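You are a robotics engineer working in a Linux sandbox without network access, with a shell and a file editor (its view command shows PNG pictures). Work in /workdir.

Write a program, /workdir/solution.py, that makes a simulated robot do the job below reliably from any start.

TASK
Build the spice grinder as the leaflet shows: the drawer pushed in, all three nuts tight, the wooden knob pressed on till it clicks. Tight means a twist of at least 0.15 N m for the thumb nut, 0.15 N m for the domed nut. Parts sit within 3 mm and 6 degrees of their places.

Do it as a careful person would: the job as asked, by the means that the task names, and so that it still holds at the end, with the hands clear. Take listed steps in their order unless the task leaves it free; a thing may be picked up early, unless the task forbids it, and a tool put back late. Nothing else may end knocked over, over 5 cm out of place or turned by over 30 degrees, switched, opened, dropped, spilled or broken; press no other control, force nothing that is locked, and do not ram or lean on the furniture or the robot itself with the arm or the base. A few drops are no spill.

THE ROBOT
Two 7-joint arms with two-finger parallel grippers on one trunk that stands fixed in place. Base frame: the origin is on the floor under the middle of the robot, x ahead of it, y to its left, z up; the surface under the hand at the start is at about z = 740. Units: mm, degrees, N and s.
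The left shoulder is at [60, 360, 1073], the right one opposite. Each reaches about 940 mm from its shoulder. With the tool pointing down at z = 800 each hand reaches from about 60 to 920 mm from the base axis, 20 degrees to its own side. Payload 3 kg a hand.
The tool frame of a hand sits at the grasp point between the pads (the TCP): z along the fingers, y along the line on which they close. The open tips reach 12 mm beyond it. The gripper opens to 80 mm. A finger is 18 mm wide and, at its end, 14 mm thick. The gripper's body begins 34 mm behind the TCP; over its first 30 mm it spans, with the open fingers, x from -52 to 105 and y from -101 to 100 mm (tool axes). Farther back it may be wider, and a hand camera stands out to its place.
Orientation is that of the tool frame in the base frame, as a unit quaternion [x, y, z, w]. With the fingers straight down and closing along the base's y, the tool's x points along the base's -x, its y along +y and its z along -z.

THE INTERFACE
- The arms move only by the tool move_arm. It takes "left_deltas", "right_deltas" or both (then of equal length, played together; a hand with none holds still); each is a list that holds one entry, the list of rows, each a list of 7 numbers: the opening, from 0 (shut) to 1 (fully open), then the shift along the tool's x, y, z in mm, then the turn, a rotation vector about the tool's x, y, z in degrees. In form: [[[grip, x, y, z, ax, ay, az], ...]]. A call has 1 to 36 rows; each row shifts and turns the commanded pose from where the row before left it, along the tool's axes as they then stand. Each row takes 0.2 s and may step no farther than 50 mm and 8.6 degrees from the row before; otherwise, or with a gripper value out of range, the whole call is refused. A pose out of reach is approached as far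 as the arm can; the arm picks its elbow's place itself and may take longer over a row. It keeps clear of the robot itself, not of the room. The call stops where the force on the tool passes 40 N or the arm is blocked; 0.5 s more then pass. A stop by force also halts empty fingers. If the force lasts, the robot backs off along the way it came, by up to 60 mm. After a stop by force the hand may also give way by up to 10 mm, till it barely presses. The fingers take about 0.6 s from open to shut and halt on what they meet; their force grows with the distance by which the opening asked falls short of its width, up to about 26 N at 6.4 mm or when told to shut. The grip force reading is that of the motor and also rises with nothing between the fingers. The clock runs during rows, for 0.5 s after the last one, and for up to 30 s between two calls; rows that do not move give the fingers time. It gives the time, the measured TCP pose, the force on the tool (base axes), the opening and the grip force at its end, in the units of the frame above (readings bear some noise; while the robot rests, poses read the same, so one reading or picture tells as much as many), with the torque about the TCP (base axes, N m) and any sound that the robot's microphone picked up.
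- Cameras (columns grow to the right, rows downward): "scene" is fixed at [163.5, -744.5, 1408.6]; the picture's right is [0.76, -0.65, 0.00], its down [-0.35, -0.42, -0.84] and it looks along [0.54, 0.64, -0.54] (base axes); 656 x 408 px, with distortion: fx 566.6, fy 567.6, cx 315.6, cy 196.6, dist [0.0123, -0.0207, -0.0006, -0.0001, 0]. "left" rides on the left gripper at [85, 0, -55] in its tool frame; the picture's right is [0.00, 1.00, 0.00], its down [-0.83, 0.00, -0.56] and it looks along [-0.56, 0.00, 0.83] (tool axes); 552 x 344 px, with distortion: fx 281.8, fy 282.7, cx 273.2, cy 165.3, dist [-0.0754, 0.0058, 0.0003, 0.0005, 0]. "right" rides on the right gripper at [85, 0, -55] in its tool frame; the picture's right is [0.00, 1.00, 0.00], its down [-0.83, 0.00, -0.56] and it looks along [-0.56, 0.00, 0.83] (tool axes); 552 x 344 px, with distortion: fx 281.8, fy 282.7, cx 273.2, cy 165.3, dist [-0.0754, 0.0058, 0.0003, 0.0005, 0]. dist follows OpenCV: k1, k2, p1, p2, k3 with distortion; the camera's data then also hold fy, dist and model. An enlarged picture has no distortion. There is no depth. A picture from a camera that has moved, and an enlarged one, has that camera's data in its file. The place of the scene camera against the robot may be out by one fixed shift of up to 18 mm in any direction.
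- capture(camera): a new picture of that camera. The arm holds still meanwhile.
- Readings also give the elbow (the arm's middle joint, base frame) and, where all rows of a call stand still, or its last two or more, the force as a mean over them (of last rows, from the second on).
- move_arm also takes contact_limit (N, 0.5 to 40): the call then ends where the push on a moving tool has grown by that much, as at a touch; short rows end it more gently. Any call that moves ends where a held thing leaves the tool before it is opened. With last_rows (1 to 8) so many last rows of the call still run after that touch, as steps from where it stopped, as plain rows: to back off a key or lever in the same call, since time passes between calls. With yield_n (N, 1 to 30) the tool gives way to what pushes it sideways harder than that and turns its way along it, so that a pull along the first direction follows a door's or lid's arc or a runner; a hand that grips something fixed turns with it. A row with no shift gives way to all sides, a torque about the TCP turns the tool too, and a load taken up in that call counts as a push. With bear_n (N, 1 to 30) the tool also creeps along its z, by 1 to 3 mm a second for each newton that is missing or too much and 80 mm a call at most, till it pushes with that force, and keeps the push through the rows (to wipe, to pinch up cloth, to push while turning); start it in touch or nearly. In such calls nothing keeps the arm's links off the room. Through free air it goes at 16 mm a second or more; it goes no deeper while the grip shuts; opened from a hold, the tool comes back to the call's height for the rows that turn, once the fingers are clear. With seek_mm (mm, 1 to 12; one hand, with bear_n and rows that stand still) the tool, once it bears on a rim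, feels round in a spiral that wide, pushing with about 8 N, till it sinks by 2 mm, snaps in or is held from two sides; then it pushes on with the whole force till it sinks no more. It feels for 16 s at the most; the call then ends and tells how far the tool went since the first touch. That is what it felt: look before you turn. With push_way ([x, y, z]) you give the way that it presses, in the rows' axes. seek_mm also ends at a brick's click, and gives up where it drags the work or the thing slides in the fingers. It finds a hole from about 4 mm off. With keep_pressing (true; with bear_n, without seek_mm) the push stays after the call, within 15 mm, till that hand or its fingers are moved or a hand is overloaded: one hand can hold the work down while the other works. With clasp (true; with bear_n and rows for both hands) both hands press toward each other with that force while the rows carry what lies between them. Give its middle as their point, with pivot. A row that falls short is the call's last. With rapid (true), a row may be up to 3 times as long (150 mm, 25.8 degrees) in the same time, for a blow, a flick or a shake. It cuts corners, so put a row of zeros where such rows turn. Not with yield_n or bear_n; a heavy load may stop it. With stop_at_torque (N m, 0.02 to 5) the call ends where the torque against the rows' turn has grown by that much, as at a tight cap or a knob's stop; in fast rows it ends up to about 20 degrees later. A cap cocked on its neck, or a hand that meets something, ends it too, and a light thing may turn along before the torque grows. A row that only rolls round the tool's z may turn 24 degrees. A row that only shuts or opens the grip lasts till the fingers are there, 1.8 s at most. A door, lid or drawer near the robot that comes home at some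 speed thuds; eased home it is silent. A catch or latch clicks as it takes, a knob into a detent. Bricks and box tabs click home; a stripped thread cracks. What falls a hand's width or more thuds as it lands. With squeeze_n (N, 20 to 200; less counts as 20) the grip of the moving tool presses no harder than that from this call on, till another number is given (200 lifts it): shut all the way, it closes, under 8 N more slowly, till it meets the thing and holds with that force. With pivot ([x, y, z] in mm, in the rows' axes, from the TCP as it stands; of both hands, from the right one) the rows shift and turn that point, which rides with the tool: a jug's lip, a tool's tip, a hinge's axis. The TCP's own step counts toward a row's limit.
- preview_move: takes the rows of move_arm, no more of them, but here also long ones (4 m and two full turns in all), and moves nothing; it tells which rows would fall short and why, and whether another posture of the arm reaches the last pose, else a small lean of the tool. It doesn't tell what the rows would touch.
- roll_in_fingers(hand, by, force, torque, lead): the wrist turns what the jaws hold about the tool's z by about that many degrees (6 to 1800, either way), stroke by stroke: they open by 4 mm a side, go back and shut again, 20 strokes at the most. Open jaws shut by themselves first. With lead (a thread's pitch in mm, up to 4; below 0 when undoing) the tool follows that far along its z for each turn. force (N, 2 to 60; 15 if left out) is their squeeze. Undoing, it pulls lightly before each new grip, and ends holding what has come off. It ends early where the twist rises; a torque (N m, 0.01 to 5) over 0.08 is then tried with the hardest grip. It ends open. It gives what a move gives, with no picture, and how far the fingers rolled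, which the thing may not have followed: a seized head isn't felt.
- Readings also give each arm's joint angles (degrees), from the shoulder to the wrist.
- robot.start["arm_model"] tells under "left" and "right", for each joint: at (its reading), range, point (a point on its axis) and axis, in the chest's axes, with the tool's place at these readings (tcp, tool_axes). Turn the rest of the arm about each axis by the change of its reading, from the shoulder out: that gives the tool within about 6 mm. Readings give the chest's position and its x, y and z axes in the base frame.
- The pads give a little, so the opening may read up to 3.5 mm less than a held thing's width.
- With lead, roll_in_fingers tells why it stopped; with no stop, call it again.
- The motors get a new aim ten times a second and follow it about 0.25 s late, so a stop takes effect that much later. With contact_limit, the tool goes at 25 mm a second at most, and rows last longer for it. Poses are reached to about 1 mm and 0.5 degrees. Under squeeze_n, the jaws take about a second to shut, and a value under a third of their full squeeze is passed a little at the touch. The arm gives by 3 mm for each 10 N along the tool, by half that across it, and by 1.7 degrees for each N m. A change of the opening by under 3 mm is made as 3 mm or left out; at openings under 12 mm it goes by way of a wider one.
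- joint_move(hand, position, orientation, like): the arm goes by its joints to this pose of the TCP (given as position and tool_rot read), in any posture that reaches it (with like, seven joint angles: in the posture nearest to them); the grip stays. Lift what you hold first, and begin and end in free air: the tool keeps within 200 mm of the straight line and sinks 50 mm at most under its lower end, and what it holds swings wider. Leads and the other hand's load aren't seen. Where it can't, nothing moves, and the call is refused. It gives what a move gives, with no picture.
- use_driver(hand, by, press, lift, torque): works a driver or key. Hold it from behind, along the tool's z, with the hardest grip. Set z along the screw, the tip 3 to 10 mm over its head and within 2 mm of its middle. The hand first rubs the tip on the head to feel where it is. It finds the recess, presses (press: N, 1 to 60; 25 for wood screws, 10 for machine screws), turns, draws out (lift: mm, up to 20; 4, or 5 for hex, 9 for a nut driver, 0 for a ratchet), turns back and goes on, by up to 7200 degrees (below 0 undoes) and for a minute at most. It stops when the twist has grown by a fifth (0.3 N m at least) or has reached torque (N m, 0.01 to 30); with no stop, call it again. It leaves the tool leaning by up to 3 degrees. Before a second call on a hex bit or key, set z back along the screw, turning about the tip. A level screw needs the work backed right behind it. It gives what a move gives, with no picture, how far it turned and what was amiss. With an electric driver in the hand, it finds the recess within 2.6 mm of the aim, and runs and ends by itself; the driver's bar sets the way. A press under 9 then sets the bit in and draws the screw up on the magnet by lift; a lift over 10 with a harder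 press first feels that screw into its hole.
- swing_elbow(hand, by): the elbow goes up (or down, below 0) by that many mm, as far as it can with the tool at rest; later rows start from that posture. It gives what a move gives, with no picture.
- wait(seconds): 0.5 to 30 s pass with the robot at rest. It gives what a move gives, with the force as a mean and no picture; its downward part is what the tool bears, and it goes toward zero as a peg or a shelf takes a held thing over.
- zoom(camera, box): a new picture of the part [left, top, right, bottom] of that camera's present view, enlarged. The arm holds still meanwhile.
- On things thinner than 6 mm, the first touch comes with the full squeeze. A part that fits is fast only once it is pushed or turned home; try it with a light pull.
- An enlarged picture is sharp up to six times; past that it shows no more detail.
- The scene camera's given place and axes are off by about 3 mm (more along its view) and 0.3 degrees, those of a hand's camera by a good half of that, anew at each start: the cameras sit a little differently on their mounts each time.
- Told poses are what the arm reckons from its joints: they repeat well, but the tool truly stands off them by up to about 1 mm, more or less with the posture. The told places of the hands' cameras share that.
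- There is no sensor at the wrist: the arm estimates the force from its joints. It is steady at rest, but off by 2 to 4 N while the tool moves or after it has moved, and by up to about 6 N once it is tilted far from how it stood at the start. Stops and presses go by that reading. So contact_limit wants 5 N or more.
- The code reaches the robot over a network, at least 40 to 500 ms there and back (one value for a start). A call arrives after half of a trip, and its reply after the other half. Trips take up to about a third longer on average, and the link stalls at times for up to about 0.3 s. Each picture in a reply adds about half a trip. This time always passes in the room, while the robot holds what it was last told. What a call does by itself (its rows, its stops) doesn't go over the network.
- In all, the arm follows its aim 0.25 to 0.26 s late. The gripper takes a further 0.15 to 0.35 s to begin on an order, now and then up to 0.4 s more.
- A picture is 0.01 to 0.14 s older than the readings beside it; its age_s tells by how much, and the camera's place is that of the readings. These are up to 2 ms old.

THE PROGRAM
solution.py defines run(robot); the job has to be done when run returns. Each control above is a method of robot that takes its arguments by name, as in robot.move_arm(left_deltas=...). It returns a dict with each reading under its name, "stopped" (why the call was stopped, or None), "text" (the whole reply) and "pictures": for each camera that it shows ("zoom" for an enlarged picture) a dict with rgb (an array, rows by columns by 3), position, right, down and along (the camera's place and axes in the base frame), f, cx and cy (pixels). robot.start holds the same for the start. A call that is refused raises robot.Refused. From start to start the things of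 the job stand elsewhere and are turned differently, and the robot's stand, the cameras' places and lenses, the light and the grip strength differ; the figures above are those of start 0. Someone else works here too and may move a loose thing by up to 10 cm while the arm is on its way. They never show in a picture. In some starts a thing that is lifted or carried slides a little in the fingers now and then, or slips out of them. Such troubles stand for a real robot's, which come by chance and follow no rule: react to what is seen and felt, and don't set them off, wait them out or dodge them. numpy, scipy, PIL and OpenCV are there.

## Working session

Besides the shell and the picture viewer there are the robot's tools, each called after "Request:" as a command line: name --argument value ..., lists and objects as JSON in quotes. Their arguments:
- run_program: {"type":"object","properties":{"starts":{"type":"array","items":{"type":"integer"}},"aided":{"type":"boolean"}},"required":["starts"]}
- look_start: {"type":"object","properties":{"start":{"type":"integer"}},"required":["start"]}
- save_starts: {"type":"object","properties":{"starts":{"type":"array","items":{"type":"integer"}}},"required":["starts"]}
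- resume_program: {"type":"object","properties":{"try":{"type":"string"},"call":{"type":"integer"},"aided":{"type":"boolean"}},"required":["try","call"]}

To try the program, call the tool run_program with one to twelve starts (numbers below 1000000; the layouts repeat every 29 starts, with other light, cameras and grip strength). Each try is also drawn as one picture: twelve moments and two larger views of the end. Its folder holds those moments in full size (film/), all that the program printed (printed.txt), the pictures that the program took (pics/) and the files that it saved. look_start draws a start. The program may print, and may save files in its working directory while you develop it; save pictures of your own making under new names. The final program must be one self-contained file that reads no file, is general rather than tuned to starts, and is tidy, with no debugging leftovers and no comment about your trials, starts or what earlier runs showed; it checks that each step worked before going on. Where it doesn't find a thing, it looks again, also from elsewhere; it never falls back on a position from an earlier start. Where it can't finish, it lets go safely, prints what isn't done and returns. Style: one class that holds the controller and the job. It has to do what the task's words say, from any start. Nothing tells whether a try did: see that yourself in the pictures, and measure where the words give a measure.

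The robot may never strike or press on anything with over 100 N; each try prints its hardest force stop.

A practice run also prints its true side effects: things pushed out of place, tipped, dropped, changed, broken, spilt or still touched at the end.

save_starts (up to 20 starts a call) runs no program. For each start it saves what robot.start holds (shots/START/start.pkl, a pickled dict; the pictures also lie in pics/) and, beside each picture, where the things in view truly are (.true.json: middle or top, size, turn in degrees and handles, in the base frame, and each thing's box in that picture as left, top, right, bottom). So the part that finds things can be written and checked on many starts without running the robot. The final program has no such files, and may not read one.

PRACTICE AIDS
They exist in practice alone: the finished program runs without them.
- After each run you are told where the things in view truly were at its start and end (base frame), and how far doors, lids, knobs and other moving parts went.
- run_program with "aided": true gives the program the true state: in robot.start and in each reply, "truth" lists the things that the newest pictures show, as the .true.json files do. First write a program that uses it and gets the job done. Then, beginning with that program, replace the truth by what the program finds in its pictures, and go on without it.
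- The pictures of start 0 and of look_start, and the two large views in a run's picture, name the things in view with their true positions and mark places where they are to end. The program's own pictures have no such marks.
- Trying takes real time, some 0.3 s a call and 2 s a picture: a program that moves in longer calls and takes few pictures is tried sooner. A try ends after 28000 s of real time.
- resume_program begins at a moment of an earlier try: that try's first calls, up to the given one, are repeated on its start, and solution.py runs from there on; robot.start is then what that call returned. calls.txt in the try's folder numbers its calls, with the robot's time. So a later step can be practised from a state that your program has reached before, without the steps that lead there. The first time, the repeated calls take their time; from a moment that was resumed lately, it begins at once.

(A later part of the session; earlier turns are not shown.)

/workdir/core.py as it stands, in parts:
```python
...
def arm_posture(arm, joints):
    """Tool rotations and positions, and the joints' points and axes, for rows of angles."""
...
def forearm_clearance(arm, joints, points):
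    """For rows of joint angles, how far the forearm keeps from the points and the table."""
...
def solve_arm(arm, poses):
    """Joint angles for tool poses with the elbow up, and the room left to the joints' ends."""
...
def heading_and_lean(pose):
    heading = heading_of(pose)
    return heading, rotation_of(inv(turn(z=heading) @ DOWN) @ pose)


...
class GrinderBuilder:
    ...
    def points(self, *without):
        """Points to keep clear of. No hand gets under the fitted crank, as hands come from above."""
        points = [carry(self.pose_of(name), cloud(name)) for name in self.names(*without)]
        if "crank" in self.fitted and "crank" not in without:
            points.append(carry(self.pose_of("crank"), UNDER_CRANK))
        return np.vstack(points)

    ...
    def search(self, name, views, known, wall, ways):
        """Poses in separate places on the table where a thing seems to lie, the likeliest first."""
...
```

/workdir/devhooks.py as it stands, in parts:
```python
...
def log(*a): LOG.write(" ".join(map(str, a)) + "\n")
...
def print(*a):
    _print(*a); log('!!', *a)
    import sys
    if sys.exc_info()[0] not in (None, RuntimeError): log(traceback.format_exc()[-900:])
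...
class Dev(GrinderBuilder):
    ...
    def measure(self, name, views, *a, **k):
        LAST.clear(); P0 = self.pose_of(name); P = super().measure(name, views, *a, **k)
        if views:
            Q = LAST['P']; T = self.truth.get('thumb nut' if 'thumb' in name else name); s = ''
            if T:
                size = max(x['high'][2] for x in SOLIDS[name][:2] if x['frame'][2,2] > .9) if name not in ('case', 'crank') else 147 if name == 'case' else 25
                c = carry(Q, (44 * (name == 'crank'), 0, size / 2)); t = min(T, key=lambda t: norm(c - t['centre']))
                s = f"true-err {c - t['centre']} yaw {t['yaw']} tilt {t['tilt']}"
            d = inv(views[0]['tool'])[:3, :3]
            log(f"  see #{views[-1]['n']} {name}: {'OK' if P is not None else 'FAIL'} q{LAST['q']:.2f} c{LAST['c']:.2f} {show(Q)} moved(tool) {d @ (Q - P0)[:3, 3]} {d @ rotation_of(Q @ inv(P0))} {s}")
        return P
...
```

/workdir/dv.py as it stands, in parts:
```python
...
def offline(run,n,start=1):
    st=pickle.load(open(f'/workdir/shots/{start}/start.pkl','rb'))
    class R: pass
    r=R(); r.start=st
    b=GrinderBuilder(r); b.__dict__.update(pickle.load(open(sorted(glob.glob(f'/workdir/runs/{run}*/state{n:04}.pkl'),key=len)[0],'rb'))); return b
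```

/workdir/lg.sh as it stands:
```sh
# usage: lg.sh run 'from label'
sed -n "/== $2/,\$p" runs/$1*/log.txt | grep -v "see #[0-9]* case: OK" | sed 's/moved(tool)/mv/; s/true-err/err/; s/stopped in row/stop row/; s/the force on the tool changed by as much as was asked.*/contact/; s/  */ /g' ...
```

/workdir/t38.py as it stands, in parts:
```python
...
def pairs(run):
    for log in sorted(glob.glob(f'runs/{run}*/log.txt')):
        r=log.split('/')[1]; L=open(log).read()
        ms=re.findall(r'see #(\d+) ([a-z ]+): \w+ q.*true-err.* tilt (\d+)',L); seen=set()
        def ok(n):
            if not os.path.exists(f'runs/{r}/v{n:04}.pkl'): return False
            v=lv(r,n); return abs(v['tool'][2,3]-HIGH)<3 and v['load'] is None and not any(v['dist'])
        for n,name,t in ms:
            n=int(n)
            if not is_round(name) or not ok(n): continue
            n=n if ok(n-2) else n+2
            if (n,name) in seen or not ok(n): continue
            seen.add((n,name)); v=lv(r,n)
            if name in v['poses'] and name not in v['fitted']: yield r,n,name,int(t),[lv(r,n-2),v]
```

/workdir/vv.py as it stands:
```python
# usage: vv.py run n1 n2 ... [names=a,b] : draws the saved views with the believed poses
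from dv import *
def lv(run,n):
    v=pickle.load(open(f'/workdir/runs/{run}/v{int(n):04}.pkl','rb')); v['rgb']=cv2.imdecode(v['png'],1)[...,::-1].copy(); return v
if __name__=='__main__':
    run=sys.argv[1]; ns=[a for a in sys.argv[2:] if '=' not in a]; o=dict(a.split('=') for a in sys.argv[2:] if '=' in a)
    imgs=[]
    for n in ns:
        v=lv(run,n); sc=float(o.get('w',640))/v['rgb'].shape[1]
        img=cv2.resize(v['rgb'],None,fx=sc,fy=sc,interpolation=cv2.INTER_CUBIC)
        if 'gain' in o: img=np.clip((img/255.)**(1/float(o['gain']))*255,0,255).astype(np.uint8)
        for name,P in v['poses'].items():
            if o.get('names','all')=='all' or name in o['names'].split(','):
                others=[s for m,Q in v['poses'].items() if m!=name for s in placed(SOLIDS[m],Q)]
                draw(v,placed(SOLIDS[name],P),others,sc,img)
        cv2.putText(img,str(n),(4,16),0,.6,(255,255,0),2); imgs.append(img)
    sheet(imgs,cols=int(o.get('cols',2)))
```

```bash
cd /workdir && sed -n "/== tighten first/,/case is not where/p" runs/046_start37/log.txt | sed 's/moved(tool)/mv/; s/true-err/err/; s/  */ /g' | cut -c1-700 | head -12;  echo; sed -n "/== tighten first/,/== bushing/p" runs/046_start38/log.txt | sed 's/moved(tool)/mv/; s/true-err/err/; s/  */ /g' | cut -c1-700; echo;  sed -n "/== tighten first/,/== bushing/p" runs/046_start29/log.txt | sed 's/moved(tool)/mv/; s/true-err/err/; s/  */ /g' | cut -c1-400
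```

```text
== tighten first (call 358, 870 s, real 629)
 see #360 case: OK q0.62 c0.61 [603.93 41.51 739.31] y-73.77 t0.21 mv [-0.94 -0.17 0.27] [-0.23 -0.22 -0.19] err [ 0.92 0.25 -0.2 ] yaw -74.0 tilt 0
 see #361 first thumb nut: OK q0.74 c0.79 [619.93 -16.07 872.49] y1.22 t1.00 mv [ 0.66 0.9 -0.58] [ 0.39 -0.41 0.01] err [ 0.81 -0.1 -0.51] yaw 148.0 tilt 0
 sighted first thumb nut True [ 59.3 -0.57 133.39] y75.00 t0.96
 #364 879s r {'contact_limit': 10} p[620.1, -15.7, 890.2] F[-0.5, 0.5, 0.5] gap 35.1 
 #365 895s r {'by': 1800, 'force': 15, 'torque': 0.2, 'lead': 1.0} p[619.9, -15.6, 889.9] F[-1.2, 0.9, -0.7] gap 35.9 the twist at the wrist rose to the torque asked for fingers rolled: 52.0 | strokes: 2
 #397 939s r {} p[619.1, -17.3, 889.4] F[-0.8, 1.3, -0.3] gap 0.0 stopped in row 2 (right hand): the held thing left the tool; the commanded pose is now the 
 wring False 35.9/-0.02 21.5/-0.15 21.5/0.09 21.5/0.02 21.5/0.01 21.5/0.02 21.5/0.11 21.5/0.16 21.5/0.11 21.5/0.13 21.5/0.13 21.5/0.15 35.5/-0.09 35.5/-0.06 21.8/0.01 21.8/0.22 21.8/0.16 21.8/0.17 21.8/0.22 21.8/0.01 21.8/0.26 21.8/0.15 21.8/0.24 21.8/0.22 21.8/0.37 35.5/-0.12 35.5/-0.04 21.5/0.04 21.8/0.29 21.1/-0.13 18.1/-0.08 0.0/-0.06 0.0/0.03 0.0/-0.02 0.0/0.07 0.0/0.12 0.0/-0.01 0.0/0.12 34.8/-0.06 35.9/-0.05 0.0/-0.07 0.0/0.02 0.0/0.0 0.0/-0.06 0.0/-0.04 0.0/-0.09 0.0/-0.02 0.0/0.01 0.0/-0.03 0.0/-0.13 0.0/-0.01 34.8/-0.09 34.8/-0.27
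 #419 972s r {'by': 1800, 'force': 15, 'torque': 0.2, 'lead': 1.0} p[623.1, -13.0, 892.0] F[-2.6, -0.4, -0.6] gap 0.0 the jaws are shut, and hold nothing fingers rolled: 0.0 | strokes: 0
 wring False 0.0/0.11 0.0/0.06 0.0/-0.03 0.0/-0.07 0.0/-0.16 0.0/0.04 0.0/0.0 0.0/-0.14 0.0/-0.06 0.0/0.04 0.0/0.0 0.0/0.01 0.0/0.02 0.0/-0.05 0.0/-0.11 0.0/-0.02 0.0/-0.13 0.0/-0.02 0.0/-0.09 0.0/-0.15 0.0/-0.12 0.0/-0.01 0.0/-0.18 0.0/-0.08 0.0/-0.01 0.0/-0.03 0.0/-0.14 0.0/-0.1 0.0/-0.12 0.0/0.02 0.0/0.03 0.0/-0.01 0.0/-0.08 0.0/0.0 0.0/-0.19 0.0/-0.05 0.0/-0.06 0.0/0.11 0.0/0.08 0.0/-0.09 0.0/-0.01 0.0/0.02 0.0/0.03 0.0/-0.19 0.0/0.0 0.0/0.06 0.0/0.08 0.0/-0.06 0.0/0.01 0.0/0.01 0.0/-0.05 0.0/-0.04 0.0/-0.15
 #473 1043s r {'by': 1800, 'force': 15, 'torque': 0.2, 'lead': 1.0} p[623.1, -12.9, 891.9] F[-1.5, -0.7, -0.2] gap 0.0 the jaws are shut, and hold nothing fingers rolled: 0.0 | strokes: 0
 wring False 0.0/-0.03 0.0/-0.01 0.0/0.01 0.0/-0.06 0.0/0.04 0.0/-0.05 0.0/-0.08 0.0/-0.07 0.0/-0.15 0.0/-0.11 0.0/0.04 0.0/-0.01 0.0/-0.06 0.0/-0.13 0.0/-0.08 0.0/-0.11 0.0/-0.14 0.0/0.01 0.0/-0.05 0.0/0.07 0.0/-0.17 0.0/0.03 0.0/0.04 0.0/-0.01 0.0/0.02 0.0/-0.11 0.0/0.04 0.0/-0.07 0.0/-0.03 0.0/-0.02 0.0/-0.07 0.0/-0.02 0.0/0.0 0.0/0.08 0.0/-0.01 0.0/-0.06 0.0/0.01 0.0/-0.09 0.0/-0.02 0.0/-0.08 0.0/-0.09 0.0/-0.09 0.0/-0.05 0.0/0.05 0.0/-0.06 0.0/-0.03 0.0/-0.04 0.0/0.01 0.0/0.0 0.0/-0.03 0.0/-0.02 0.0/-0.01 0.0/-0.1

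== tighten first (call 347, 744 s, real 587)
 see #349 case: OK q0.86 c0.49 [619.48 42.83 739.63] y-44.67 t0.09 mv [ 0.53 -0.04 -0.13] [0.01 0.2 0.19] err [-0.51 -0.29 0.13] yaw -45.0 tilt 0
 see #350 first thumb nut: OK q0.71 c0.74 [662.75 0.47 872.43] y15.32 t0.83 mv [-0.12 0.08 0.11] [ 0.21 -0.19 0.01] err [-0.35 -0.51 -0.57] yaw 88.0 tilt 0
 sighted first thumb nut True [ 60.4 0.43 132.87] y59.99 t0.85
 #355 752s r {'contact_limit': 10} p[663.3, 0.9, 889.5] F[-0.6, -0.6, 1.7] gap 34.6 
 #360 782s r {'by': 1800, 'force': 15, 'torque': 0.2, 'lead': 1.0} p[662.5, 0.7, 889.2] F[-1.7, -0.5, 1.5] gap 36.8 the twist at the wrist rose to the torque asked for fingers rolled: 94.0 | strokes: 4
 wring True 36.8/0.05 21.7/0.09 21.7/0.21 21.7/0.35 21.7/0.3 21.7/0.32 21.7/0.18 21.7/0.16 21.7/-0.02 21.7/0.27 21.7/0.45 21.7/0.42 36.8/0.1 36.8/0.16 21.7/0.15 21.7/0.39 21.7/0.31 22.0/0.39 22.4/0.34 22.8/0.31 22.8/0.09 22.4/0.09 21.7/0.08 22.0/0.4 22.8/0.27 36.8/0.09 36.8/0.04
 see #389 case: FAIL q0.25 c0.43 [619.44 43.16 739.92] y-46.67 t0.03 mv [-0.33 0.06 -0.3 ] [-0.02 0.07 2.01] err [-0.52 -7.84 0.42] yaw -52.0 tilt 0
!! tighten first: the case is not where it was
== RECOVER (call 389, 815 s, real 633)
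 survey {'leafle': (995.0, -282.0, -89), 'case': (620.0, 50.0, -52), 'rest': (721.0, -261.0, 97), 'crank': (732.0, -152.0, 35), 'knob': (456.0, -309.0, 9), 'collar': (673.0, -136.0, 0), 'bushin': (816.0, -286.0, 0), 'domed ': (850.0, -201.0, 0)}
== RECOVERED (call 405, 836 s, real 646)
 see #408 case: OK q0.92 c0.26 [620.08 50.65 739.51] y-52.13 t0.11 mv [0.6 0.03 0.49] [-0.05 0.09 0.46] err [ 0.1 -0.48 0.01] yaw -52.0 tilt 0
 see #409 first thumb nut: OK q0.68 c0.71 [657.08 2.32 872.26] y7.87 t1.07 mv [-0.26 -0.77 -0.85] [-0.31 -0.09 -0.01] err [-0.05 -0.67 0.26] yaw -100.0 tilt 0
 sighted first thumb nut True [ 60.66 -0.34 132.85] y60.00 t1.10
 #414 850s l {'contact_limit': 10} p[657.4, 2.4, 889.4] F[0.2, -1.0, 1.7] gap 35.3 
 #415 895s l {'by': 1800, 'force': 15, 'torque': 0.2, 'lead': 1.0} p[657.0, 3.7, 889.8] F[1.7, -0.7, 1.4] gap 36.4 the twist at the wrist rose to the torque asked for fingers rolled: 195.0 | strokes: 6
 wring True 36.4/0.07 22.4/0.02 22.8/0.34 23.1/0.16 22.8/0.11 21.7/0.1 21.7/0.3 21.7/0.3 21.7/0.38 21.7/0.4 21.7/0.62 22.0/0.46 36.0/0.11 36.0/0.03 22.0/0.06 22.8/0.39 23.1/0.25 22.8/0.07 21.7/-0.03 21.7/0.44 22.0/0.47 22.8/0.2 23.1/0.29 22.8/0.16 22.0/-0.06 36.8/0.1 36.8/0.11
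 see #444 case: OK q0.85 c0.38 [620.45 48.33 739.44] y-53.73 t0.15 mv [-2.33 0.3 0.04] [-0.16 -0.03 1.6 ] err [ 0.28 0.25 -0.06] yaw -54.0 tilt 0
 see #445 first thumb nut: OK q0.76 c0.71 [656.16 -0.63 871.97] y6.24 t1.44 mv [ 0.28 0.42 -0.5 ] [-0.14 -0.33 0.02] err [-0. -0.57 -0.04] yaw -160.0 tilt 0
 sighted first thumb nut True [ 60.67 0.16 132.5 ] y59.98 t1.34
== bushing (call 445, 929 s, real 703)

== tighten first (call 277, 746 s, real 574)
 see #279 case: OK q0.71 c0.71 [680.86 19.28 739.54] y-156.66 t0.06 mv [-0.7 -0.25 -0.3 ] [ 0.03 -0.02 0.1 ] err [-0.16 0.2 0.04] yaw -157.0 tilt 0
 see #280 first thumb nut: OK q0.77 c0.80 [624.91 -4.54 873. ] y23.35 t0.68 mv [ 0.64 0.62 -0.1 ] [-0.11 -0.29 -0. ] err [-1.16 0.43 -0. ] yaw -72.0 tilt 0
 sighted first thumb nut True [ 60.71 -0.41 133.5 ] y-180.00 t0.65
 #282 756s r {'contact_limit': 10} p[625.6, -4.9, 889.9] F[0.7, -0.4, -0.1] gap 35.0 
 #284 777s r {'by': 1800, 'force': 15, 'torque': 0.2, 'lead': 1.0} p[625.3, -4.6, 890.5] F[0.4, -1.0, -0.2] gap 36.8 the twist at the wrist rose to the torque asked for fingers rolled: 109.0 | strokes: 3
 wring True 36.8/-0.02 21.4/0.04 21.4/0.12 21.4/0.07 21.4/-0.03 21.4/0.1 21.4/0.1 21.4/0.3 21.6/0.0 21.6/0.18 21.6/0.24 21.6/0.28 36.6/-0.07 36.6/-0.12 21.6/-0.08 21.6/0.19 21.6/0.44 21.8/0.3 21.8/0.05 21.8/0.27 21.8/0.25 21.8/0.36 21.9/0.4 22.7/0.33 23.0/0.13 37.1/-0.03 37.1/-0.08
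 see #314 case: OK q0.66 c0.70 [679.35 18.95 739.54] y-158.15 t0.05 mv [ 1.46 -0.5 -0.01] [0.09 0.07 1.49] err [3.41 1.97 0.04] yaw -158.0 tilt 0
 see #315 first thumb nut: OK q0.69 c0.82 [621.22 -4.72 870.72] y21.83 t1.27 mv [ 1.55 -1.68 0.87] [ 0.1 -0.72 0.03] err [ 1.06 0.28 -1.28] yaw 37.0 tilt 0
 sighted first thumb nut True [ 62.88 0.33 131.13] y179.98 t1.32
!! tighten first: the first thumb nut is not tight
== RECOVER (call 315, 820 s, real 621)
 survey {'leafle': (968.0, -317.0, -98), 'case': (677.0, 17.0, -158), 'rest': (729.0, -216.0, 96), 'crank': (529.0, -138.0, 6), 'knob': (401.0, -54.0, -29), 'collar': (527.0, -116.0, 0), 'bushin': (811.0, -134.0, 0), 'domed ': (439.0, -161.0, -30)}
== RECOVERED (call 331, 847 s, real 634)
 see #334 case: OK q0.67 c0.68 [676.8 17.56 739.04] y-158.15 t0.12 mv [-0.35 0.92 0.96] [-0.05 -0.11 -0.23] err [ 0.68 0.48 -0.46] yaw -158.0 tilt 0
 see #335 first thumb nut: OK q0.78 c0.73 [619.32 -5.35 872.72] y21.81 t0.54 mv [-1.06 0.83 -2.69] [0.06 0.89 0.02] err [-0.75 -0.33 0.72] yaw 37.0 tilt 0
 sighted first thumb nut True [ 61.61 -0.18 133.81] y179.96 t0.46
 #338 862s l {'contact_limit': 10} p[619.5, -5.7, 890.4] F[0.1, -0.2, 0.3] gap 35.4 
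 #339 892s l {'by': 1800, 'force': 15, 'torque': 0.2, 'lead': 1.0} p[619.9, -4.6, 890.7] F[0.2, 0.6, 0.2] gap 35.8 the twist at the wrist rose to the torque asked for fingers rolled: 264.0 | strokes: 4
 wring True 35.8/-0.01 21.4/0.09 21.6/0.51 21.8/0.59 21.8/0.56 22.6/0.42 22.9/0.31 22.9/0.18 22.2/0.02 21.4/0.09 21.8/0.39 22.7/0.33 35.7/-0.05 35.7/-0.02
 see #355 case: OK q0.72 c0.60 [675.79 16.92 739.21] y-158.40 t0.24 mv [-0.4 -1.13 -0.17] [ 0.02 -0.26 0.25] err [-0.39 0.17 -0.29] yaw -159.0 tilt 0
 see #356 first thumb nut: OK q0.78 c0.67 [619.82 -5.04 871.51] y21.56 t0.59 mv [-0.28 1.68 -0.35] [ 0.16 -0.03 0. ] err [-0.23 0.01 -0.49] yaw 5.0 tilt 0
 sighted first thumb nut True [ 60. 0.35 132.36] y179.96 t0.36
== bushing (call 356, 914 s, real 674)
```

```bash
cd /workdir && f(){ grep -B$3 "^!! $2" runs/046_start$1/log.txt | grep -v "case: OK" | sed 's/moved(tool)/mv/; s/true-err/err/; s/  */ /g; s/stopped in row/stop row/; s/the force on the tool changed by as much as was asked.*/contact/' | cut -c1-200; echo; }; f 37 "bridge: the" 14; f 40 "knob: the crank" 6; f 41 "first thumb nut: the f" 4; f 36 "shaft: the" 6; f 31 "domed nut: the" 3; f 42 "drawer: the" 3; grep -h "force on the tool passed\|passed 40\|blocked" runs/046_start{36,39,45}/log.txt | cut -c1-200; for s in 36 39 45; do grep -n -i "force" runs/046_start$s/log.txt | grep -v "changed by as much\|'force'" | cut -c1-200; done
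```

```text
 sighted hopper True [-0.33 -0.21 82.22] y60.01 t0.28
== bridge (call 177, 316 s, real 321)
 pick bridge right at [ 779. -209. 765.] heading 73 lean [ 0. -0. -0.]
 see #182 bridge: OK q0.80 c0.50 [ 772.22 -235.43 750.28] y72.66 t0.07 mv [-1.76 -0.7 0.37] [ 0.01 -0.06 0.38] err [ 0.22 -0.43 0.14] yaw -107.0 tilt 0
 #184 333s r {'contact_limit': 10} p[780.9, -207.1, 764.1] F[-1.2, -0.2, 1.1] gap 44.0 
 gap 27.4
 see #192 bridge: OK q0.81 c0.58 [602.51 42.21 924.67] y105.88 t0.62 mv [-1.7 0.08 1.22] [-0.04 -0.39 0.22] err [-0.49 1.17 0.53] yaw -74.0 tilt 1
 see #196 bridge: OK q0.81 c0.62 [603.83 40.28 893.63] y106.20 t0.53 mv [1.03 0. 0.22] [ 0.04 -0.61 0.01] err [-0.18 0.25 -0.51] yaw -74.0 tilt 0
 #201 356s r {'contact_limit': 6} p[595.5, 68.5, 879.4] F[-1.4, -1.4, -0.2] gap 27.4 stop row 10 (right hand): contact
 see #205 bridge: OK q0.77 c0.66 [603.52 41.79 861.91] y106.22 t0.71 mv [-0.68 -0.16 4.1 ] [ 0.31 -0.64 -0.01] err [ 0.51 0.75 -2.23] yaw -74.0 tilt 0
 sighted bridge True [ -0.61 0.14 122.89] y-179.99 t0.71
!! bridge: the bridge is not seated

 see #540 knob: OK q0.55 c0.78 [ 439.38 -178.77 740.7 ] y-179.99 t0.05 mv [ 0.58 1.04 -0.71] [ 0.04 -0.03 -0. ] err [-0.63 1.24 1.2 ] yaw -2.0 tilt 0
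 #543 1355s r {'contact_limit': 10} p[439.6, -178.4, 768.9] F[-1.6, 1.7, 2.4] gap 45.5 
 gap 28.5
 see #549 knob: OK q0.75 c0.70 [580.39 -33.82 921.38] y-178.63 t0.51 mv [-0.89 0.14 0.12] [0.03 0.34 0. ] err [-0.51 0.31 -0.12] yaw -1.0 tilt 1
 see #550 crank: FAIL q0.24 c0.53 [623.15 41.24 889.8 ] y-87.04 t0.22 mv [-1.42 -2.96 0.8 ] [ 2.01 0.51 -31.67] err [-9.57 -2.65 0.46] yaw -74.0 tilt 1
!! knob: the crank is not seen

== first thumb nut (call 272, 535 s, real 461)
 pick first thumb nut right at [ 549. -126. 755.] heading 15 lean [ 0. -0. 0.]
 see #276 first thumb nut: OK q0.73 c0.83 [ 549.99 -125.71 739.95] y-0.00 t0.06 mv [-1.62 0.33 0.04] [ 0. -0.06 0. ] err [ 0.98 0.29 -0.05] yaw 33.0 tilt 0
 #281 548s r {'contact_limit': 10} p[550.3, -125.3, 755.3] F[-0.7, -1.3, -1.1] gap 39.8 
!! first thumb nut: the fingers missed the first thumb nut

 pick shaft left at [740. 260. 815.] heading -0 lean [-0. 0. -0.]
 see #156 shaft: OK q0.42 c0.60 [740.05 259.53 739.24] y-0.44 t0.10 mv [ 0.43 -0.07 0.76] [ 0.02 -0.09 -0.01] err [ 0.97 -0.45 -0.26] yaw -102.0 tilt 0
 #158 259s l {'contact_limit': 10} p[739.5, 260.1, 815.7] F[0.6, -0.3, 0.7] gap 28.1 
 gap 12.0
 see #164 shaft: OK q0.46 c0.57 [703.57 101.14 883.59] y1.03 t1.54 mv [-2.26 -1.37 15.01] [ 1.02 -0.89 0.01] err [-0.83 0.46 4.07] yaw -89.0 tilt 3
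!! shaft: the shaft has shifted in the fingers

== domed nut (call 474, 1144 s, real 812)
 pick domed nut right at [ 500. -102. 755.] heading 0 lean [ 0. -0. -0.]
 see #479 domed nut: FAIL q0.02 c0.00 [ 500.58 -111.02 740. ] y0.11 t0.00 mv [-0.88 -9.5 -0.03] [ 0. 0. -0.] err [58.58 2.98 0.4 ] yaw 173.0 tilt 0
!! domed nut: the domed nut is not where it was

 pick drawer left at [535. 139. 776.] heading -179 lean [-0. -0. -0.]
 see #44 drawer: FAIL q0.09 c0.12 [506.02 111.49 740.03] y89.30 t0.01 mv [ -7.2 -11.86 -0. ] [-0.01 -0.01 1.22] err [ 2.02 -56.51 0.39] yaw 98.0 tilt 0
!! drawer: the drawer is not where it was

   #409 882s l {} p[762.2, 103.9, 884.5] F[-0.4, 0.8, 2.4] gap 36.6 stopped in row 2 (left hand): the force on the tool passed its limit at 40 N (the readings 
   #337 823s r {} p[670.4, -12.8, 877.2] F[0.3, 0.7, 0.2] gap 35.8 stopped in row 5 (right hand): the force on the tool passed its limit at 40 N (the reading 
   #298 841s r {} p[584.8, 59.3, 892.6] F[-3.6, 0.8, 2.3] gap 21.8 stopped in row 2 (right hand): the force on the tool passed its limit at 41 N (the reading 
185:   #409 882s l {} p[762.2, 103.9, 884.5] F[-0.4, 0.8, 2.4] gap 36.6 stopped in row 2 (left hand): the force on the tool passed its limit at 40 N (the readings 
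160:   #337 823s r {} p[670.4, -12.8, 877.2] F[0.3, 0.7, 0.2] gap 35.8 stopped in row 5 (right hand): the force on the tool passed its limit at 40 N (the reading 
143:   #298 841s r {} p[584.8, 59.3, 892.6] F[-3.6, 0.8, 2.3] gap 21.8 stopped in row 2 (right hand): the force on the tool passed its limit at 41 N (the reading 
```

```bash
cd /workdir && c(){ sed 's/moved(tool)/mv/; s/true-err/err/; s/  */ /g; s/stopped in row/stop row/; s/the force on the tool changed by as much as was asked.*/contact/' | cut -c1-${1:-200}; }; sed -n "/== swing (/,/crank is not seen/p" runs/046_start40/log.txt | grep -v "case: OK" | c 170; echo; sed -n "/fingers missed/,+8p" runs/046_start41/log.txt | c 330; echo; sed -n 181,186p runs/046_start36/log.txt | c 700;  sed -n 158,161p runs/046_start39/log.txt | c 700; sed -n 141,144p runs/046_start45/log.txt | c 700
```

```text
== swing (call 486, 1251 s, real 999)
 see #489 crank: OK q0.65 c0.88 [620.93 42.92 890.17] y104.02 t0.38 mv [-0. -0.93 -0.14] [0.07 0.47 2.18] err [ 0.32 0.55 -0.07] yaw 104.0 tilt 0
 sighted crank True [ 0.91 -0.23 150.14] y-136.19 t0.48
 #492 1262s l {'contact_limit': 10} p[620.8, 43.0, 916.0] F[-0.7, -1.6, 0.6] gap 37.0 
 see #498 crank: OK q0.62 c0.84 [621.86 43.64 890.39] y174.15 t0.19 mv [-0.13 2.2 -0.29] [ 0.05 -0.58 -0.03] err [ 0.05 0.15 -0.23] yaw 174.0 tilt 1
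 sighted crank True [ -0.88 -0.93 150.42] y-66.16 t0.17
 see #501 crank: OK q0.51 c0.88 [620.73 43.86 890.2 ] y173.66 t0.13 mv [ 0.36 -0.77 -0.48] [-0.03 0.22 0.32] err [-0.98 0.73 -0.25] yaw 174.0 tilt 1
 sighted crank True [ -0.03 -0.95 150.9 ] y-66.48 t0.08
 #503 1276s l {'contact_limit': 10} p[620.5, 43.2, 917.1] F[-0.7, 0.3, -0.8] gap 37.4 
 see #510 crank: OK q0.62 c0.84 [622.3 43.78 890.68] y-118.97 t2.86 mv [-2.19 0.17 -0.11] [-0.48 -2.87 -0.78] err [-0.21 -1.25 -2. ] yaw -120.0 tilt 0
 sighted crank True [ -1.29 -0.6 151.13] y0.78 t2.87
 see #513 crank: OK q0.66 c0.84 [622.06 43.83 890.43] y-118.78 t1.66 mv [-0.59 -0.65 0.27] [ 1.23 0.09 -0.41] err [-0.32 -1.01 -1.34] yaw -120.0 tilt 0
 sighted crank True [ -1.02 0.24 150.85] y1.20 t1.74
== knob (call 513, 1287 s, real 1024)
 pick knob right at [ 409. -183. 759.] heading -116 lean [ 0. -20. -0.]
 see #519 knob: OK q0.69 c0.72 [ 397.22 -208.2 750.74] y64.14 t80.00 mv [0.08 0.6 0.08] [-0.04 -0.05 -0.11] err [ 0.17 0.19 -0.05] yaw -116.0 tilt 80
 #524 1312s r {'contact_limit': 10} p[409.3, -183.4, 759.1] F[-0.5, 1.0, 2.0] gap 47.0 
 gap 28.5
 put down [ 440.05 -180. 740. ] y180.00 t0.00
 #528 1325s r {} p[443.8, -179.6, 786.8] F[-2.0, 4.6, 3.7] gap 28.5 the right forearm leant on something, up to 6 N
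 see #529 knob: OK q0.78 c0.75 [ 440.85 -179.46 758.48] y179.79 t0.07 mv [-0.07 0.06 -0.5 ] [0.09 0.03 0.15] err [-0.17 0.55 0.98] yaw -2.0 tilt 0
 #532 1330s r {'contact_limit': 6} p[442.9, -180.2, 768.7] F[-3.3, 4.4, 3.3] gap 28.5 stop row 5 (right hand): contact
 pick knob right at [ 440. -180. 769.] heading 0 lean [ 0. 0. -0.]
 #536 1344s r {'position': [450.0, -520.0, 1160.0], 'orientation': [0.0, 1.0, 0.0, 6.123233995736766e-17], 'like': [-26.14453590841766, -24.96998180428924, 3.228146742758
 see #540 knob: OK q0.55 c0.78 [ 439.38 -178.77 740.7 ] y-179.99 t0.05 mv [ 0.58 1.04 -0.71] [ 0.04 -0.03 -0. ] err [-0.63 1.24 1.2 ] yaw -2.0 tilt 0
 #543 1355s r {'contact_limit': 10} p[439.6, -178.4, 768.9] F[-1.6, 1.7, 2.4] gap 45.5 
 gap 28.5
 see #549 knob: OK q0.75 c0.70 [580.39 -33.82 921.38] y-178.63 t0.51 mv [-0.89 0.14 0.12] [0.03 0.34 0. ] err [-0.51 0.31 -0.12] yaw -1.0 tilt 1
 see #550 crank: FAIL q0.24 c0.53 [623.15 41.24 889.8 ] y-87.04 t0.22 mv [-1.42 -2.96 0.8 ] [ 2.01 0.51 -31.67] err [-9.57 -2.65 0.46] yaw -74.0 tilt 1
!! knob: the crank is not seen

!! first thumb nut: the fingers missed the first thumb nut
== RECOVER (call 284, 552 s, real 468)
 see #303 first thumb nut: OK q0.69 c0.74 [ 625.61 -105.1 739.81] y0.19 t0.61 mv [-0.12 0. 0.19] [ 0.15 -0.6 0. ] err [ 0.59 -0.03 -0.19] yaw 41.0 tilt 0
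 survey {'leafle': (954.0, -195.0, -90), 'case': (620.0, 39.0, -137), 'rest': (720.0, -205.0, 85), 'crank': (647.0, -225.0, -85), 'knob': (566.0, -75.0, 150), 'collar': (775.0, -55.0, 0), 'bushin': (556.0, -213.0, 0), 'first ': (626.0, -105.0, 0), 'second': (810.0, -186.0, 0), 'domed ': (457.0, -210.0, 0)}
 see #307 first thumb nut: OK q0.69 c0.74 [ 624.75 -106.17 739.93] y0.21 t0.68 mv [-0.29 -0.59 0.07] [ 0.14 -0.66 -0. ] err [-0.28 -1.09 -0.07] yaw 41.0 tilt 0
== RECOVERED (call 309, 611 s, real 505)
 pick first thumb nut right at [ 625. -106. 755.] heading -45 lean [-0. 0. -0.]
 see #313 first thumb nut: OK q0.71 c0.82 [ 625.51 -105.07 740.17] y0.21 t0.06 mv [ 0.11 0.67 -0.16] [-0.02 -0.06 -0. ] err [ 0.5 -0.07 0.17] yaw 41.0 tilt 0
 #315 626s r {'contact_limit': 10} p[625.6, -104.9, 754.5] F[0.0, -0.2, -0.7] gap 40.0 

 see #377 first thumb nut: OK q0.68 c0.73 [762.55 103.71 873.2 ] y1.85 t0.40 mv [-0.31 0.56 -1.11] [ 0.21 -0.35 -0.01] err [-0.45 0.76 0.2 ] yaw -49.0 tilt 0
 sighted first thumb nut True [ 60.21 0.45 133.36] y0.01 t0.43
 #380 831s l {'contact_limit': 10} p[762.6, 103.7, 889.8] F[-0.1, -0.1, 0.8] gap 36.3 
 #382 851s l {'by': 1800, 'force': 15, 'torque': 0.2, 'lead': 1.0} p[763.1, 102.6, 891.1] F[-1.1, 0.8, 0.3] gap 36.8 the twist at the wrist rose to the torque asked for fingers rolled: 116.0 | strokes: 3
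 #409 882s l {} p[762.2, 103.9, 884.5] F[-0.4, 0.8, 2.4] gap 36.6 stop row 2 (left hand): the force on the tool passed its limit at 40 N (the readings 
 wring True 36.8/-0.09 21.6/-0.15 21.6/0.08 21.6/0.09 21.6/0.08 21.6/0.14 21.6/0.09 21.6/0.16 21.6/0.16 21.6/0.27 21.6/0.2 21.9/0.29 36.8/-0.07 36.8/-0.19 21.6/-0.03 21.6/0.22 22.1/0.14 22.8/0.11 22.8/0.08 22.3/-0.11 21.4/0.0 21.4/0.22 21.4/0.27 21.4/0.27 21.4/0.35 36.6/-0.16 36.6/-0.07
 #306 773s r {'contact_limit': 10} p[676.7, -16.5, 889.8] F[-0.4, -0.6, 1.6] gap 34.2 
 #310 790s r {'by': 1800, 'force': 15, 'torque': 0.2, 'lead': 1.0} p[676.2, -16.7, 891.6] F[0.1, 0.0, -0.8] gap 35.8 the twist at the wrist rose to the torque asked for fingers rolled: 48.0 | strokes: 2
 #337 823s r {} p[670.4, -12.8, 877.2] F[0.3, 0.7, 0.2] gap 35.8 stop row 5 (right hand): the force on the tool passed its limit at 40 N (the reading 
 wring True 35.8/-0.05 21.8/-0.12 21.8/-0.08 21.8/-0.02 21.8/0.07 21.8/-0.06 21.8/-0.1 21.8/0.01 21.8/0.1 21.8/-0.01 21.8/-0.05 21.8/0.08 35.8/-0.23 36.2/-0.19 21.8/-0.13 21.8/0.24 21.8/0.2 21.8/0.23 21.8/0.28 21.8/0.27 21.8/0.07 21.8/0.24 21.8/0.27 22.4/0.22 23.0/-0.01 35.8/-0.07 35.8/0.0
 #274 777s r {'contact_limit': 10} p[583.7, 57.9, 890.0] F[-1.3, 0.7, 3.2] gap 35.0 
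 #275 804s r {'by': 1800, 'force': 15, 'torque': 0.2, 'lead': 1.0} p[584.2, 58.4, 889.5] F[-0.6, 0.7, -0.3] gap 34.8 the twist at the wrist rose to the torque asked for fingers rolled: 95.0 | strokes: 4
 #298 841s r {} p[584.8, 59.3, 892.6] F[-3.6, 0.8, 2.3] gap 21.8 stop row 2 (right hand): the force on the tool passed its limit at 41 N (the reading 
 wring True 34.8/-0.17 21.6/-0.12 21.6/0.12 21.6/0.15 21.6/0.18 21.6/0.0 21.6/0.14 21.6/0.19 21.6/0.13 21.6/0.18 21.6/0.13 21.6/0.15 34.8/-0.2 34.8/-0.03 21.6/0.11 21.6/0.37 21.6/0.22 21.6/0.18 21.8/0.29 22.6/0.13 22.8/0.17 22.6/0.0 21.8/-0.2 21.6/0.15 21.8/0.3 34.8/-0.09 34.8/-0.03
```

```bash
cd /workdir && grep -c "leant on" runs/04[016]*/log.txt | grep -v ":0"; grep -h "leant on" runs/04[0-6]*/log.txt | sed 's/  */ /g' | cut -c1-170; ls runs/046_start40/film; cat > t48.py <<'E'
from vv import *
v=lv('046_start40',529); T=v['tool']; print(T.round(2),heading_and_lean(T))
b=offline('046_start40',513,11)
j,room=solve_arm(b.arms['right'],[T]); print(j,room,b.arms['right']['range'].T); r,p,pl,ax=arm_posture(b.arms['right'],j); print(pl[:,0].round())
print(forearm_clearance(b.arms['right'],j,b.points('knob')))
for n in (529,540,550): print(n,lv('046_start40',n)['truth']['crank'])
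E
OMP_NUM_THREADS=1 python t48.py
```

```text
runs/046_start40/log.txt:1
 #528 1325s r {} p[443.8, -179.6, 786.8] F[-2.0, 4.6, 3.7] gap 28.5 the right forearm leant on something, up to 6 N
00_0s.png
01_67s.png
02_91s.png
03_145s.png
04_211s.png
05_292s.png
06_365s.png
07_645s.png
08_935s.png
09_1294s.png
10_1438s.png
11_1514s.png
[[  -0.5     0.     -0.87  443.8 ]
 [  -0.      1.      0.   -179.6 ]
 [   0.87    0.     -0.5   786.8 ]
 [   0.      0.      0.      1.  ]] (np.float64(-0.13232275761389786), array([-0.17, 59.9 ,  0.  ]))
[[ 11.22  42.7    6.83 106.3   11.86  89.14  12.19]] [56.3] [[-164.  -99. -164.    6. -164.  -33. -209.]
 [ 164.   99.  164.  174.  164.  179.  119.]]
[[  60. -360. 1073.]
 [  60. -360. 1073.]
 [ 270. -318. 1305.]
 [ 327. -297. 1250.]
 [ 580. -199.  965.]
 [ 580. -199.  965.]
 [ 530. -180.  837.]]
[150.9]
529 [{'name': 'red crank', 'centre': [625.0, -1.0, 902.0], 'size': [110.0, 22.0, 25.0], 'yaw': -88.0, 'tilt': 1, 'foot_top_z': [889.0, 916.0]}]
540 [{'name': 'red crank', 'centre': [635.0, 0.0, 902.0], 'size': [110.0, 22.0, 25.0], 'yaw': -74.0, 'tilt': 1, 'foot_top_z': [889.0, 916.0]}]
550 [{'name': 'red crank', 'centre': [635.0, 0.0, 902.0], 'size': [110.0, 22.0, 25.0], 'yaw': -74.0, 'tilt': 1, 'foot_top_z': [889.0, 916.0]}]
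```

```bash
cd /workdir && python - <<'E'
import glob,re
for f in sorted(glob.glob('runs/04[016]*/log.txt'))+sorted(glob.glob('runs/03[6-9]*/log.txt')):
    L=open(f).read().split('\n'); lab=''
    for i,l in enumerate(L):
        if l.startswith('=='): lab=l.split('(')[0][3:]
        if 'seek_mm' in l:
            p0=re.search(r'p\[(.*?)\]',L[i-1]); p1=re.search(r'p\[(.*?)\]',l)
            a,b=[eval(p.group(1)) if p else (0,0,0) for p in (p0,p1)]
            print(f[5:-8],lab,[round(y-x,1) for x,y in zip(a,b)],l.split('gap')[1][6:150])
E
```

```text
041_start0 bridge  [1.4, 0.3, -22.6] stopped in row 4 (right hand): it sank and bears again, or is held from two sides; the com the right tool went since the first touch: [1.3, 0.0,
041_start0 first thumb nut  [-1.5, -0.7, -7.7] stopped in row 4 (right hand): it sank and bears again, or is held from two sides; the com the right tool went since the first touch: [-1.1, -0.
041_start0 RECOVERED  [1.7, 0.8, -6.1] stopped in row 4 (right hand): it sank and bears again, or is held from two sides; the com the right tool went since the first touch: [1.3, 0.8,
041_start1 first thumb nut  [-1.8, -1.1, -7.3] stopped in row 4 (right hand): it sank and bears again, or is held from two sides; the com the right tool went since the first touch: [-0.8, -0.
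041_start1 bushing  [0.7, 2.9, -6.4] stopped in row 4 (left hand): it sank and bears again, or is held from two sides; the comm the left tool went since the first touch: [0.4, 3.1, 
041_start1 domed nut  [0.1, 2.1, -7.2] stopped in row 4 (left hand): it sank and bears again, or is held from two sides; the comm the left tool went since the first touch: [-0.1, 2.5,
041_start16 bridge  [-0.6, -0.5, -6.2] stopped in row 4 (right hand): it sank and bears again, or is held from two sides; the com the right tool went since the first touch: [-0.7, -0.
041_start2 bushing  [-1.6, -0.4, -5.7] stopped in row 4 (left hand): it sank and bears again, or is held from two sides; the comm the left tool went since the first touch: [-1.2, 0.0,
041_start4 first thumb nut  [-0.5, -2.7, -8.0] stopped in row 4 (right hand): it sank and bears again, or is held from two sides; the com the right tool went since the first touch: [-0.2, -1.
041_start4 bushing  [1.0, -0.6, -6.0] stopped in row 4 (left hand): it sank and bears again, or is held from two sides; the comm the left tool went since the first touch: [1.0, -0.3,
046_start29 bridge  [1.0, -0.5, -21.4] stopped in row 4 (right hand): it sank and bears again, or is held from two sides; the com the right tool went since the first touch: [0.9, -0.3
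046_start29 collar  [1.0, 3.9, -10.0] stopped in row 4 (right hand): it sank and bears again, or is held from two sides; the com the right tool went since the first touch: [0.9, 3.6,
046_start34 second thumb nut  [-9.7, 1.2, -7.9]  the right tool went since the first touch: [-9.5, 1.8, -0.3]
046_start37 bushing  [0.1, 1.1, -5.0] stopped in row 4 (right hand): it sank and bears again, or is held from two sides; the com the right tool went since the first touch: [-0.2, 1.0
046_start38 bushing  [-0.5, -0.2, -5.3] stopped in row 4 (right hand): it sank and bears again, or is held from two sides; the com the right tool went since the first touch: [-0.6, -0.
046_start39 second thumb nut  [-1.1, -1.3, -7.5] stopped in row 4 (right hand): it sank and bears again, or is held from two sides; the com the right tool went since the first touch: [-1.0, -1.
046_start39 domed nut  [-3.5, 0.3, -6.9] stopped in row 4 (right hand): it sank and bears again, or is held from two sides; the com the right tool went since the first touch: [-4.0, 0.0
046_start40 bridge  [1.3, 0.9, -17.2] stopped in row 4 (right hand): it sank and bears again, or is held from two sides; the com the right tool went since the first touch: [1.3, 0.8,
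046_start40 first thumb nut  [0.4, 0.2, -7.9] stopped in row 4 (left hand): it sank and bears again, or is held from two sides; the comm the left tool went since the first touch: [-0.1, 0.0,
046_start40 domed nut  [0.1, -4.0, -6.6]  the right tool went since the first touch: [-0.4, -4.4, -0.2]
046_start41 bridge  [-1.0, -0.5, -22.9] stopped in row 4 (right hand): it sank and bears again, or is held from two sides; the com the right tool went since the first touch: [-1.0, -0.
038_start0 shaft  [0.9, 0.0, -0.1] the left tool went since the first touch: [1.0, 0.2, -0.2]
038_start0 shaft  [0.6, 0.9, -0.2] the left tool went since the first touch: [0.0, 0.9, -0.1]
038_start0 shaft  [1.2, -0.6, 0.0] the left tool went since the first touch: [0.7, 0.0, -0.2]
038_start10 bushing  [2.1, -2.0, -6.1] stopped in row 4 (right hand): it sank and bears again, or is held from two sides; the com the right tool went since the first touch: [2.0, -2.1
038_start11 ring  [-2.1, 0.1, -9.8] stopped in row 4 (left hand): it sank and bears again, or is held from two sides; the comm the left tool went since the first touch: [-1.9, 0.4,
038_start12 bushing  [1.8, 1.4, -6.4] stopped in row 4 (right hand): it sank and bears again, or is held from two sides; the com the right tool went since the first touch: [1.4, 1.3,
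038_start12 knob  [5.1, -0.6, -15.0]  the right tool went since the first touch: [5.0, -1.0, 0.6]
038_start3 bridge  [0.9, 0.3, -15.1] stopped in row 4 (right hand): it sank and bears again, or is held from two sides; the com the right tool went since the first touch: [0.9, 0.4,
038_start3 bushing  [1.7, 1.3, -6.2] stopped in row 4 (right hand): it sank and bears again, or is held from two sides; the com the right tool went since the first touch: [0.8, 0.7,
038_start5 bushing  [-2.3, 1.2, -6.5] stopped in row 4 (right hand): it sank and bears again, or is held from two sides; the com the right tool went since the first touch: [-2.4, 1.0
038_start5 crank  [-2.2, -1.7, -12.9] stopped in row 4 (right hand): it sank and bears again, or is held from two sides; the com the right tool went since the first touch: [-2.9, -2.
038_start5 crank  [1.6, -3.7, -13.4] stopped in row 4 (right hand): it sank and bears again, or is held from two sides; the com the right tool went since the first touch: [1.7, -3.6
038_start5 crank  [1.1, -2.8, -13.3] stopped in row 4 (right hand): it sank and bears again, or is held from two sides; the com the right tool went since the first touch: [1.4, -2.8
038_start5 knob  [4.3, 1.0, -4.7]  the right tool went since the first touch: [4.3, 1.2, -4.4]
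038_start5 knob  [2.9, -1.0, -7.1] stopped in row 4 (right hand): it sank and bears again, or is held from two sides; the com the right tool went since the first touch: [2.4, 0.1,
038_start5 knob  [4.3, -1.1, -3.1]  the right tool went since the first touch: [4.1, -0.9, -2.9]
038_start5 RECOVERED  [-3.8, -0.9, -42.2] stopped in row 4 (right hand): it sank and bears again, or is held from two sides; the com the right tool went since the first touch: [-4.2, -0.
038_start6 RECOVERED  [0.1, -0.1, -9.3] stopped in row 4 (right hand): it sank and bears again, or is held from two sides; the com the right tool went since the first touch: [0.1, 0.1,
038_start6 bushing  [0.4, 1.5, -6.4]  the left tool went since the first touch: [0.3, 1.5, -1.1]
038_start8 RECOVERED  [1.5, 0.7, -11.5] stopped in row 4 (left hand): it sank and bears again, or is held from two sides; the comm the left tool went since the first touch: [1.4, 0.9, 
038_start8 bushing  [-0.2, 2.8, -5.9] stopped in row 4 (right hand): it sank and bears again, or is held from two sides; the com the right tool went since the first touch: [-0.1, 2.9
039_start11 first thumb nut  [-0.3, 0.6, -7.5] stopped in row 4 (left hand): it sank and bears again, or is held from two sides; the comm the left tool went since the first touch: [0.2, 0.3, 
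039_start13 bridge  [2.1, 0.5, -23.3] stopped in row 4 (right hand): it sank and bears again, or is held from two sides; the com the right tool went since the first touch: [1.9, 0.4,
039_start14 domed nut  [-0.1, 1.1, -7.6] stopped in row 4 (right hand): it sank and bears again, or is held from two sides; the com the right tool went since the first touch: [-0.6, 1.0
039_start16 bushing  [0.5, 1.2, -6.1] stopped in row 4 (left hand): it sank and bears again, or is held from two sides; the comm the left tool went since the first touch: [0.4, 1.2, 
039_start17 RECOVERED  [0.2, 0.3, -7.5] stopped in row 4 (left hand): it sank and bears again, or is held from two sides; the comm the left tool went since the first touch: [-0.1, 0.2,
039_start17 domed nut  [2.7, -0.5, -7.0]  the right tool went since the first touch: [2.3, -0.6, -0.8]
039_start18 second thumb nut  [-1.2, -2.0, -7.6] stopped in row 4 (right hand): it sank and bears again, or is held from two sides; the com the right tool went since the first touch: [-0.6, -2.
039_start5 bridge  [-1.0, 0.9, -12.0] stopped in row 4 (right hand): it sank and bears again, or is held from two sides; the com the right tool went since the first touch: [-1.1, 1.0
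039_start5 second thumb nut  [-0.2, 0.2, -7.4] stopped in row 4 (right hand): it sank and bears again, or is held from two sides; the com the right tool went since the first touch: [0.0, 0.0,
```

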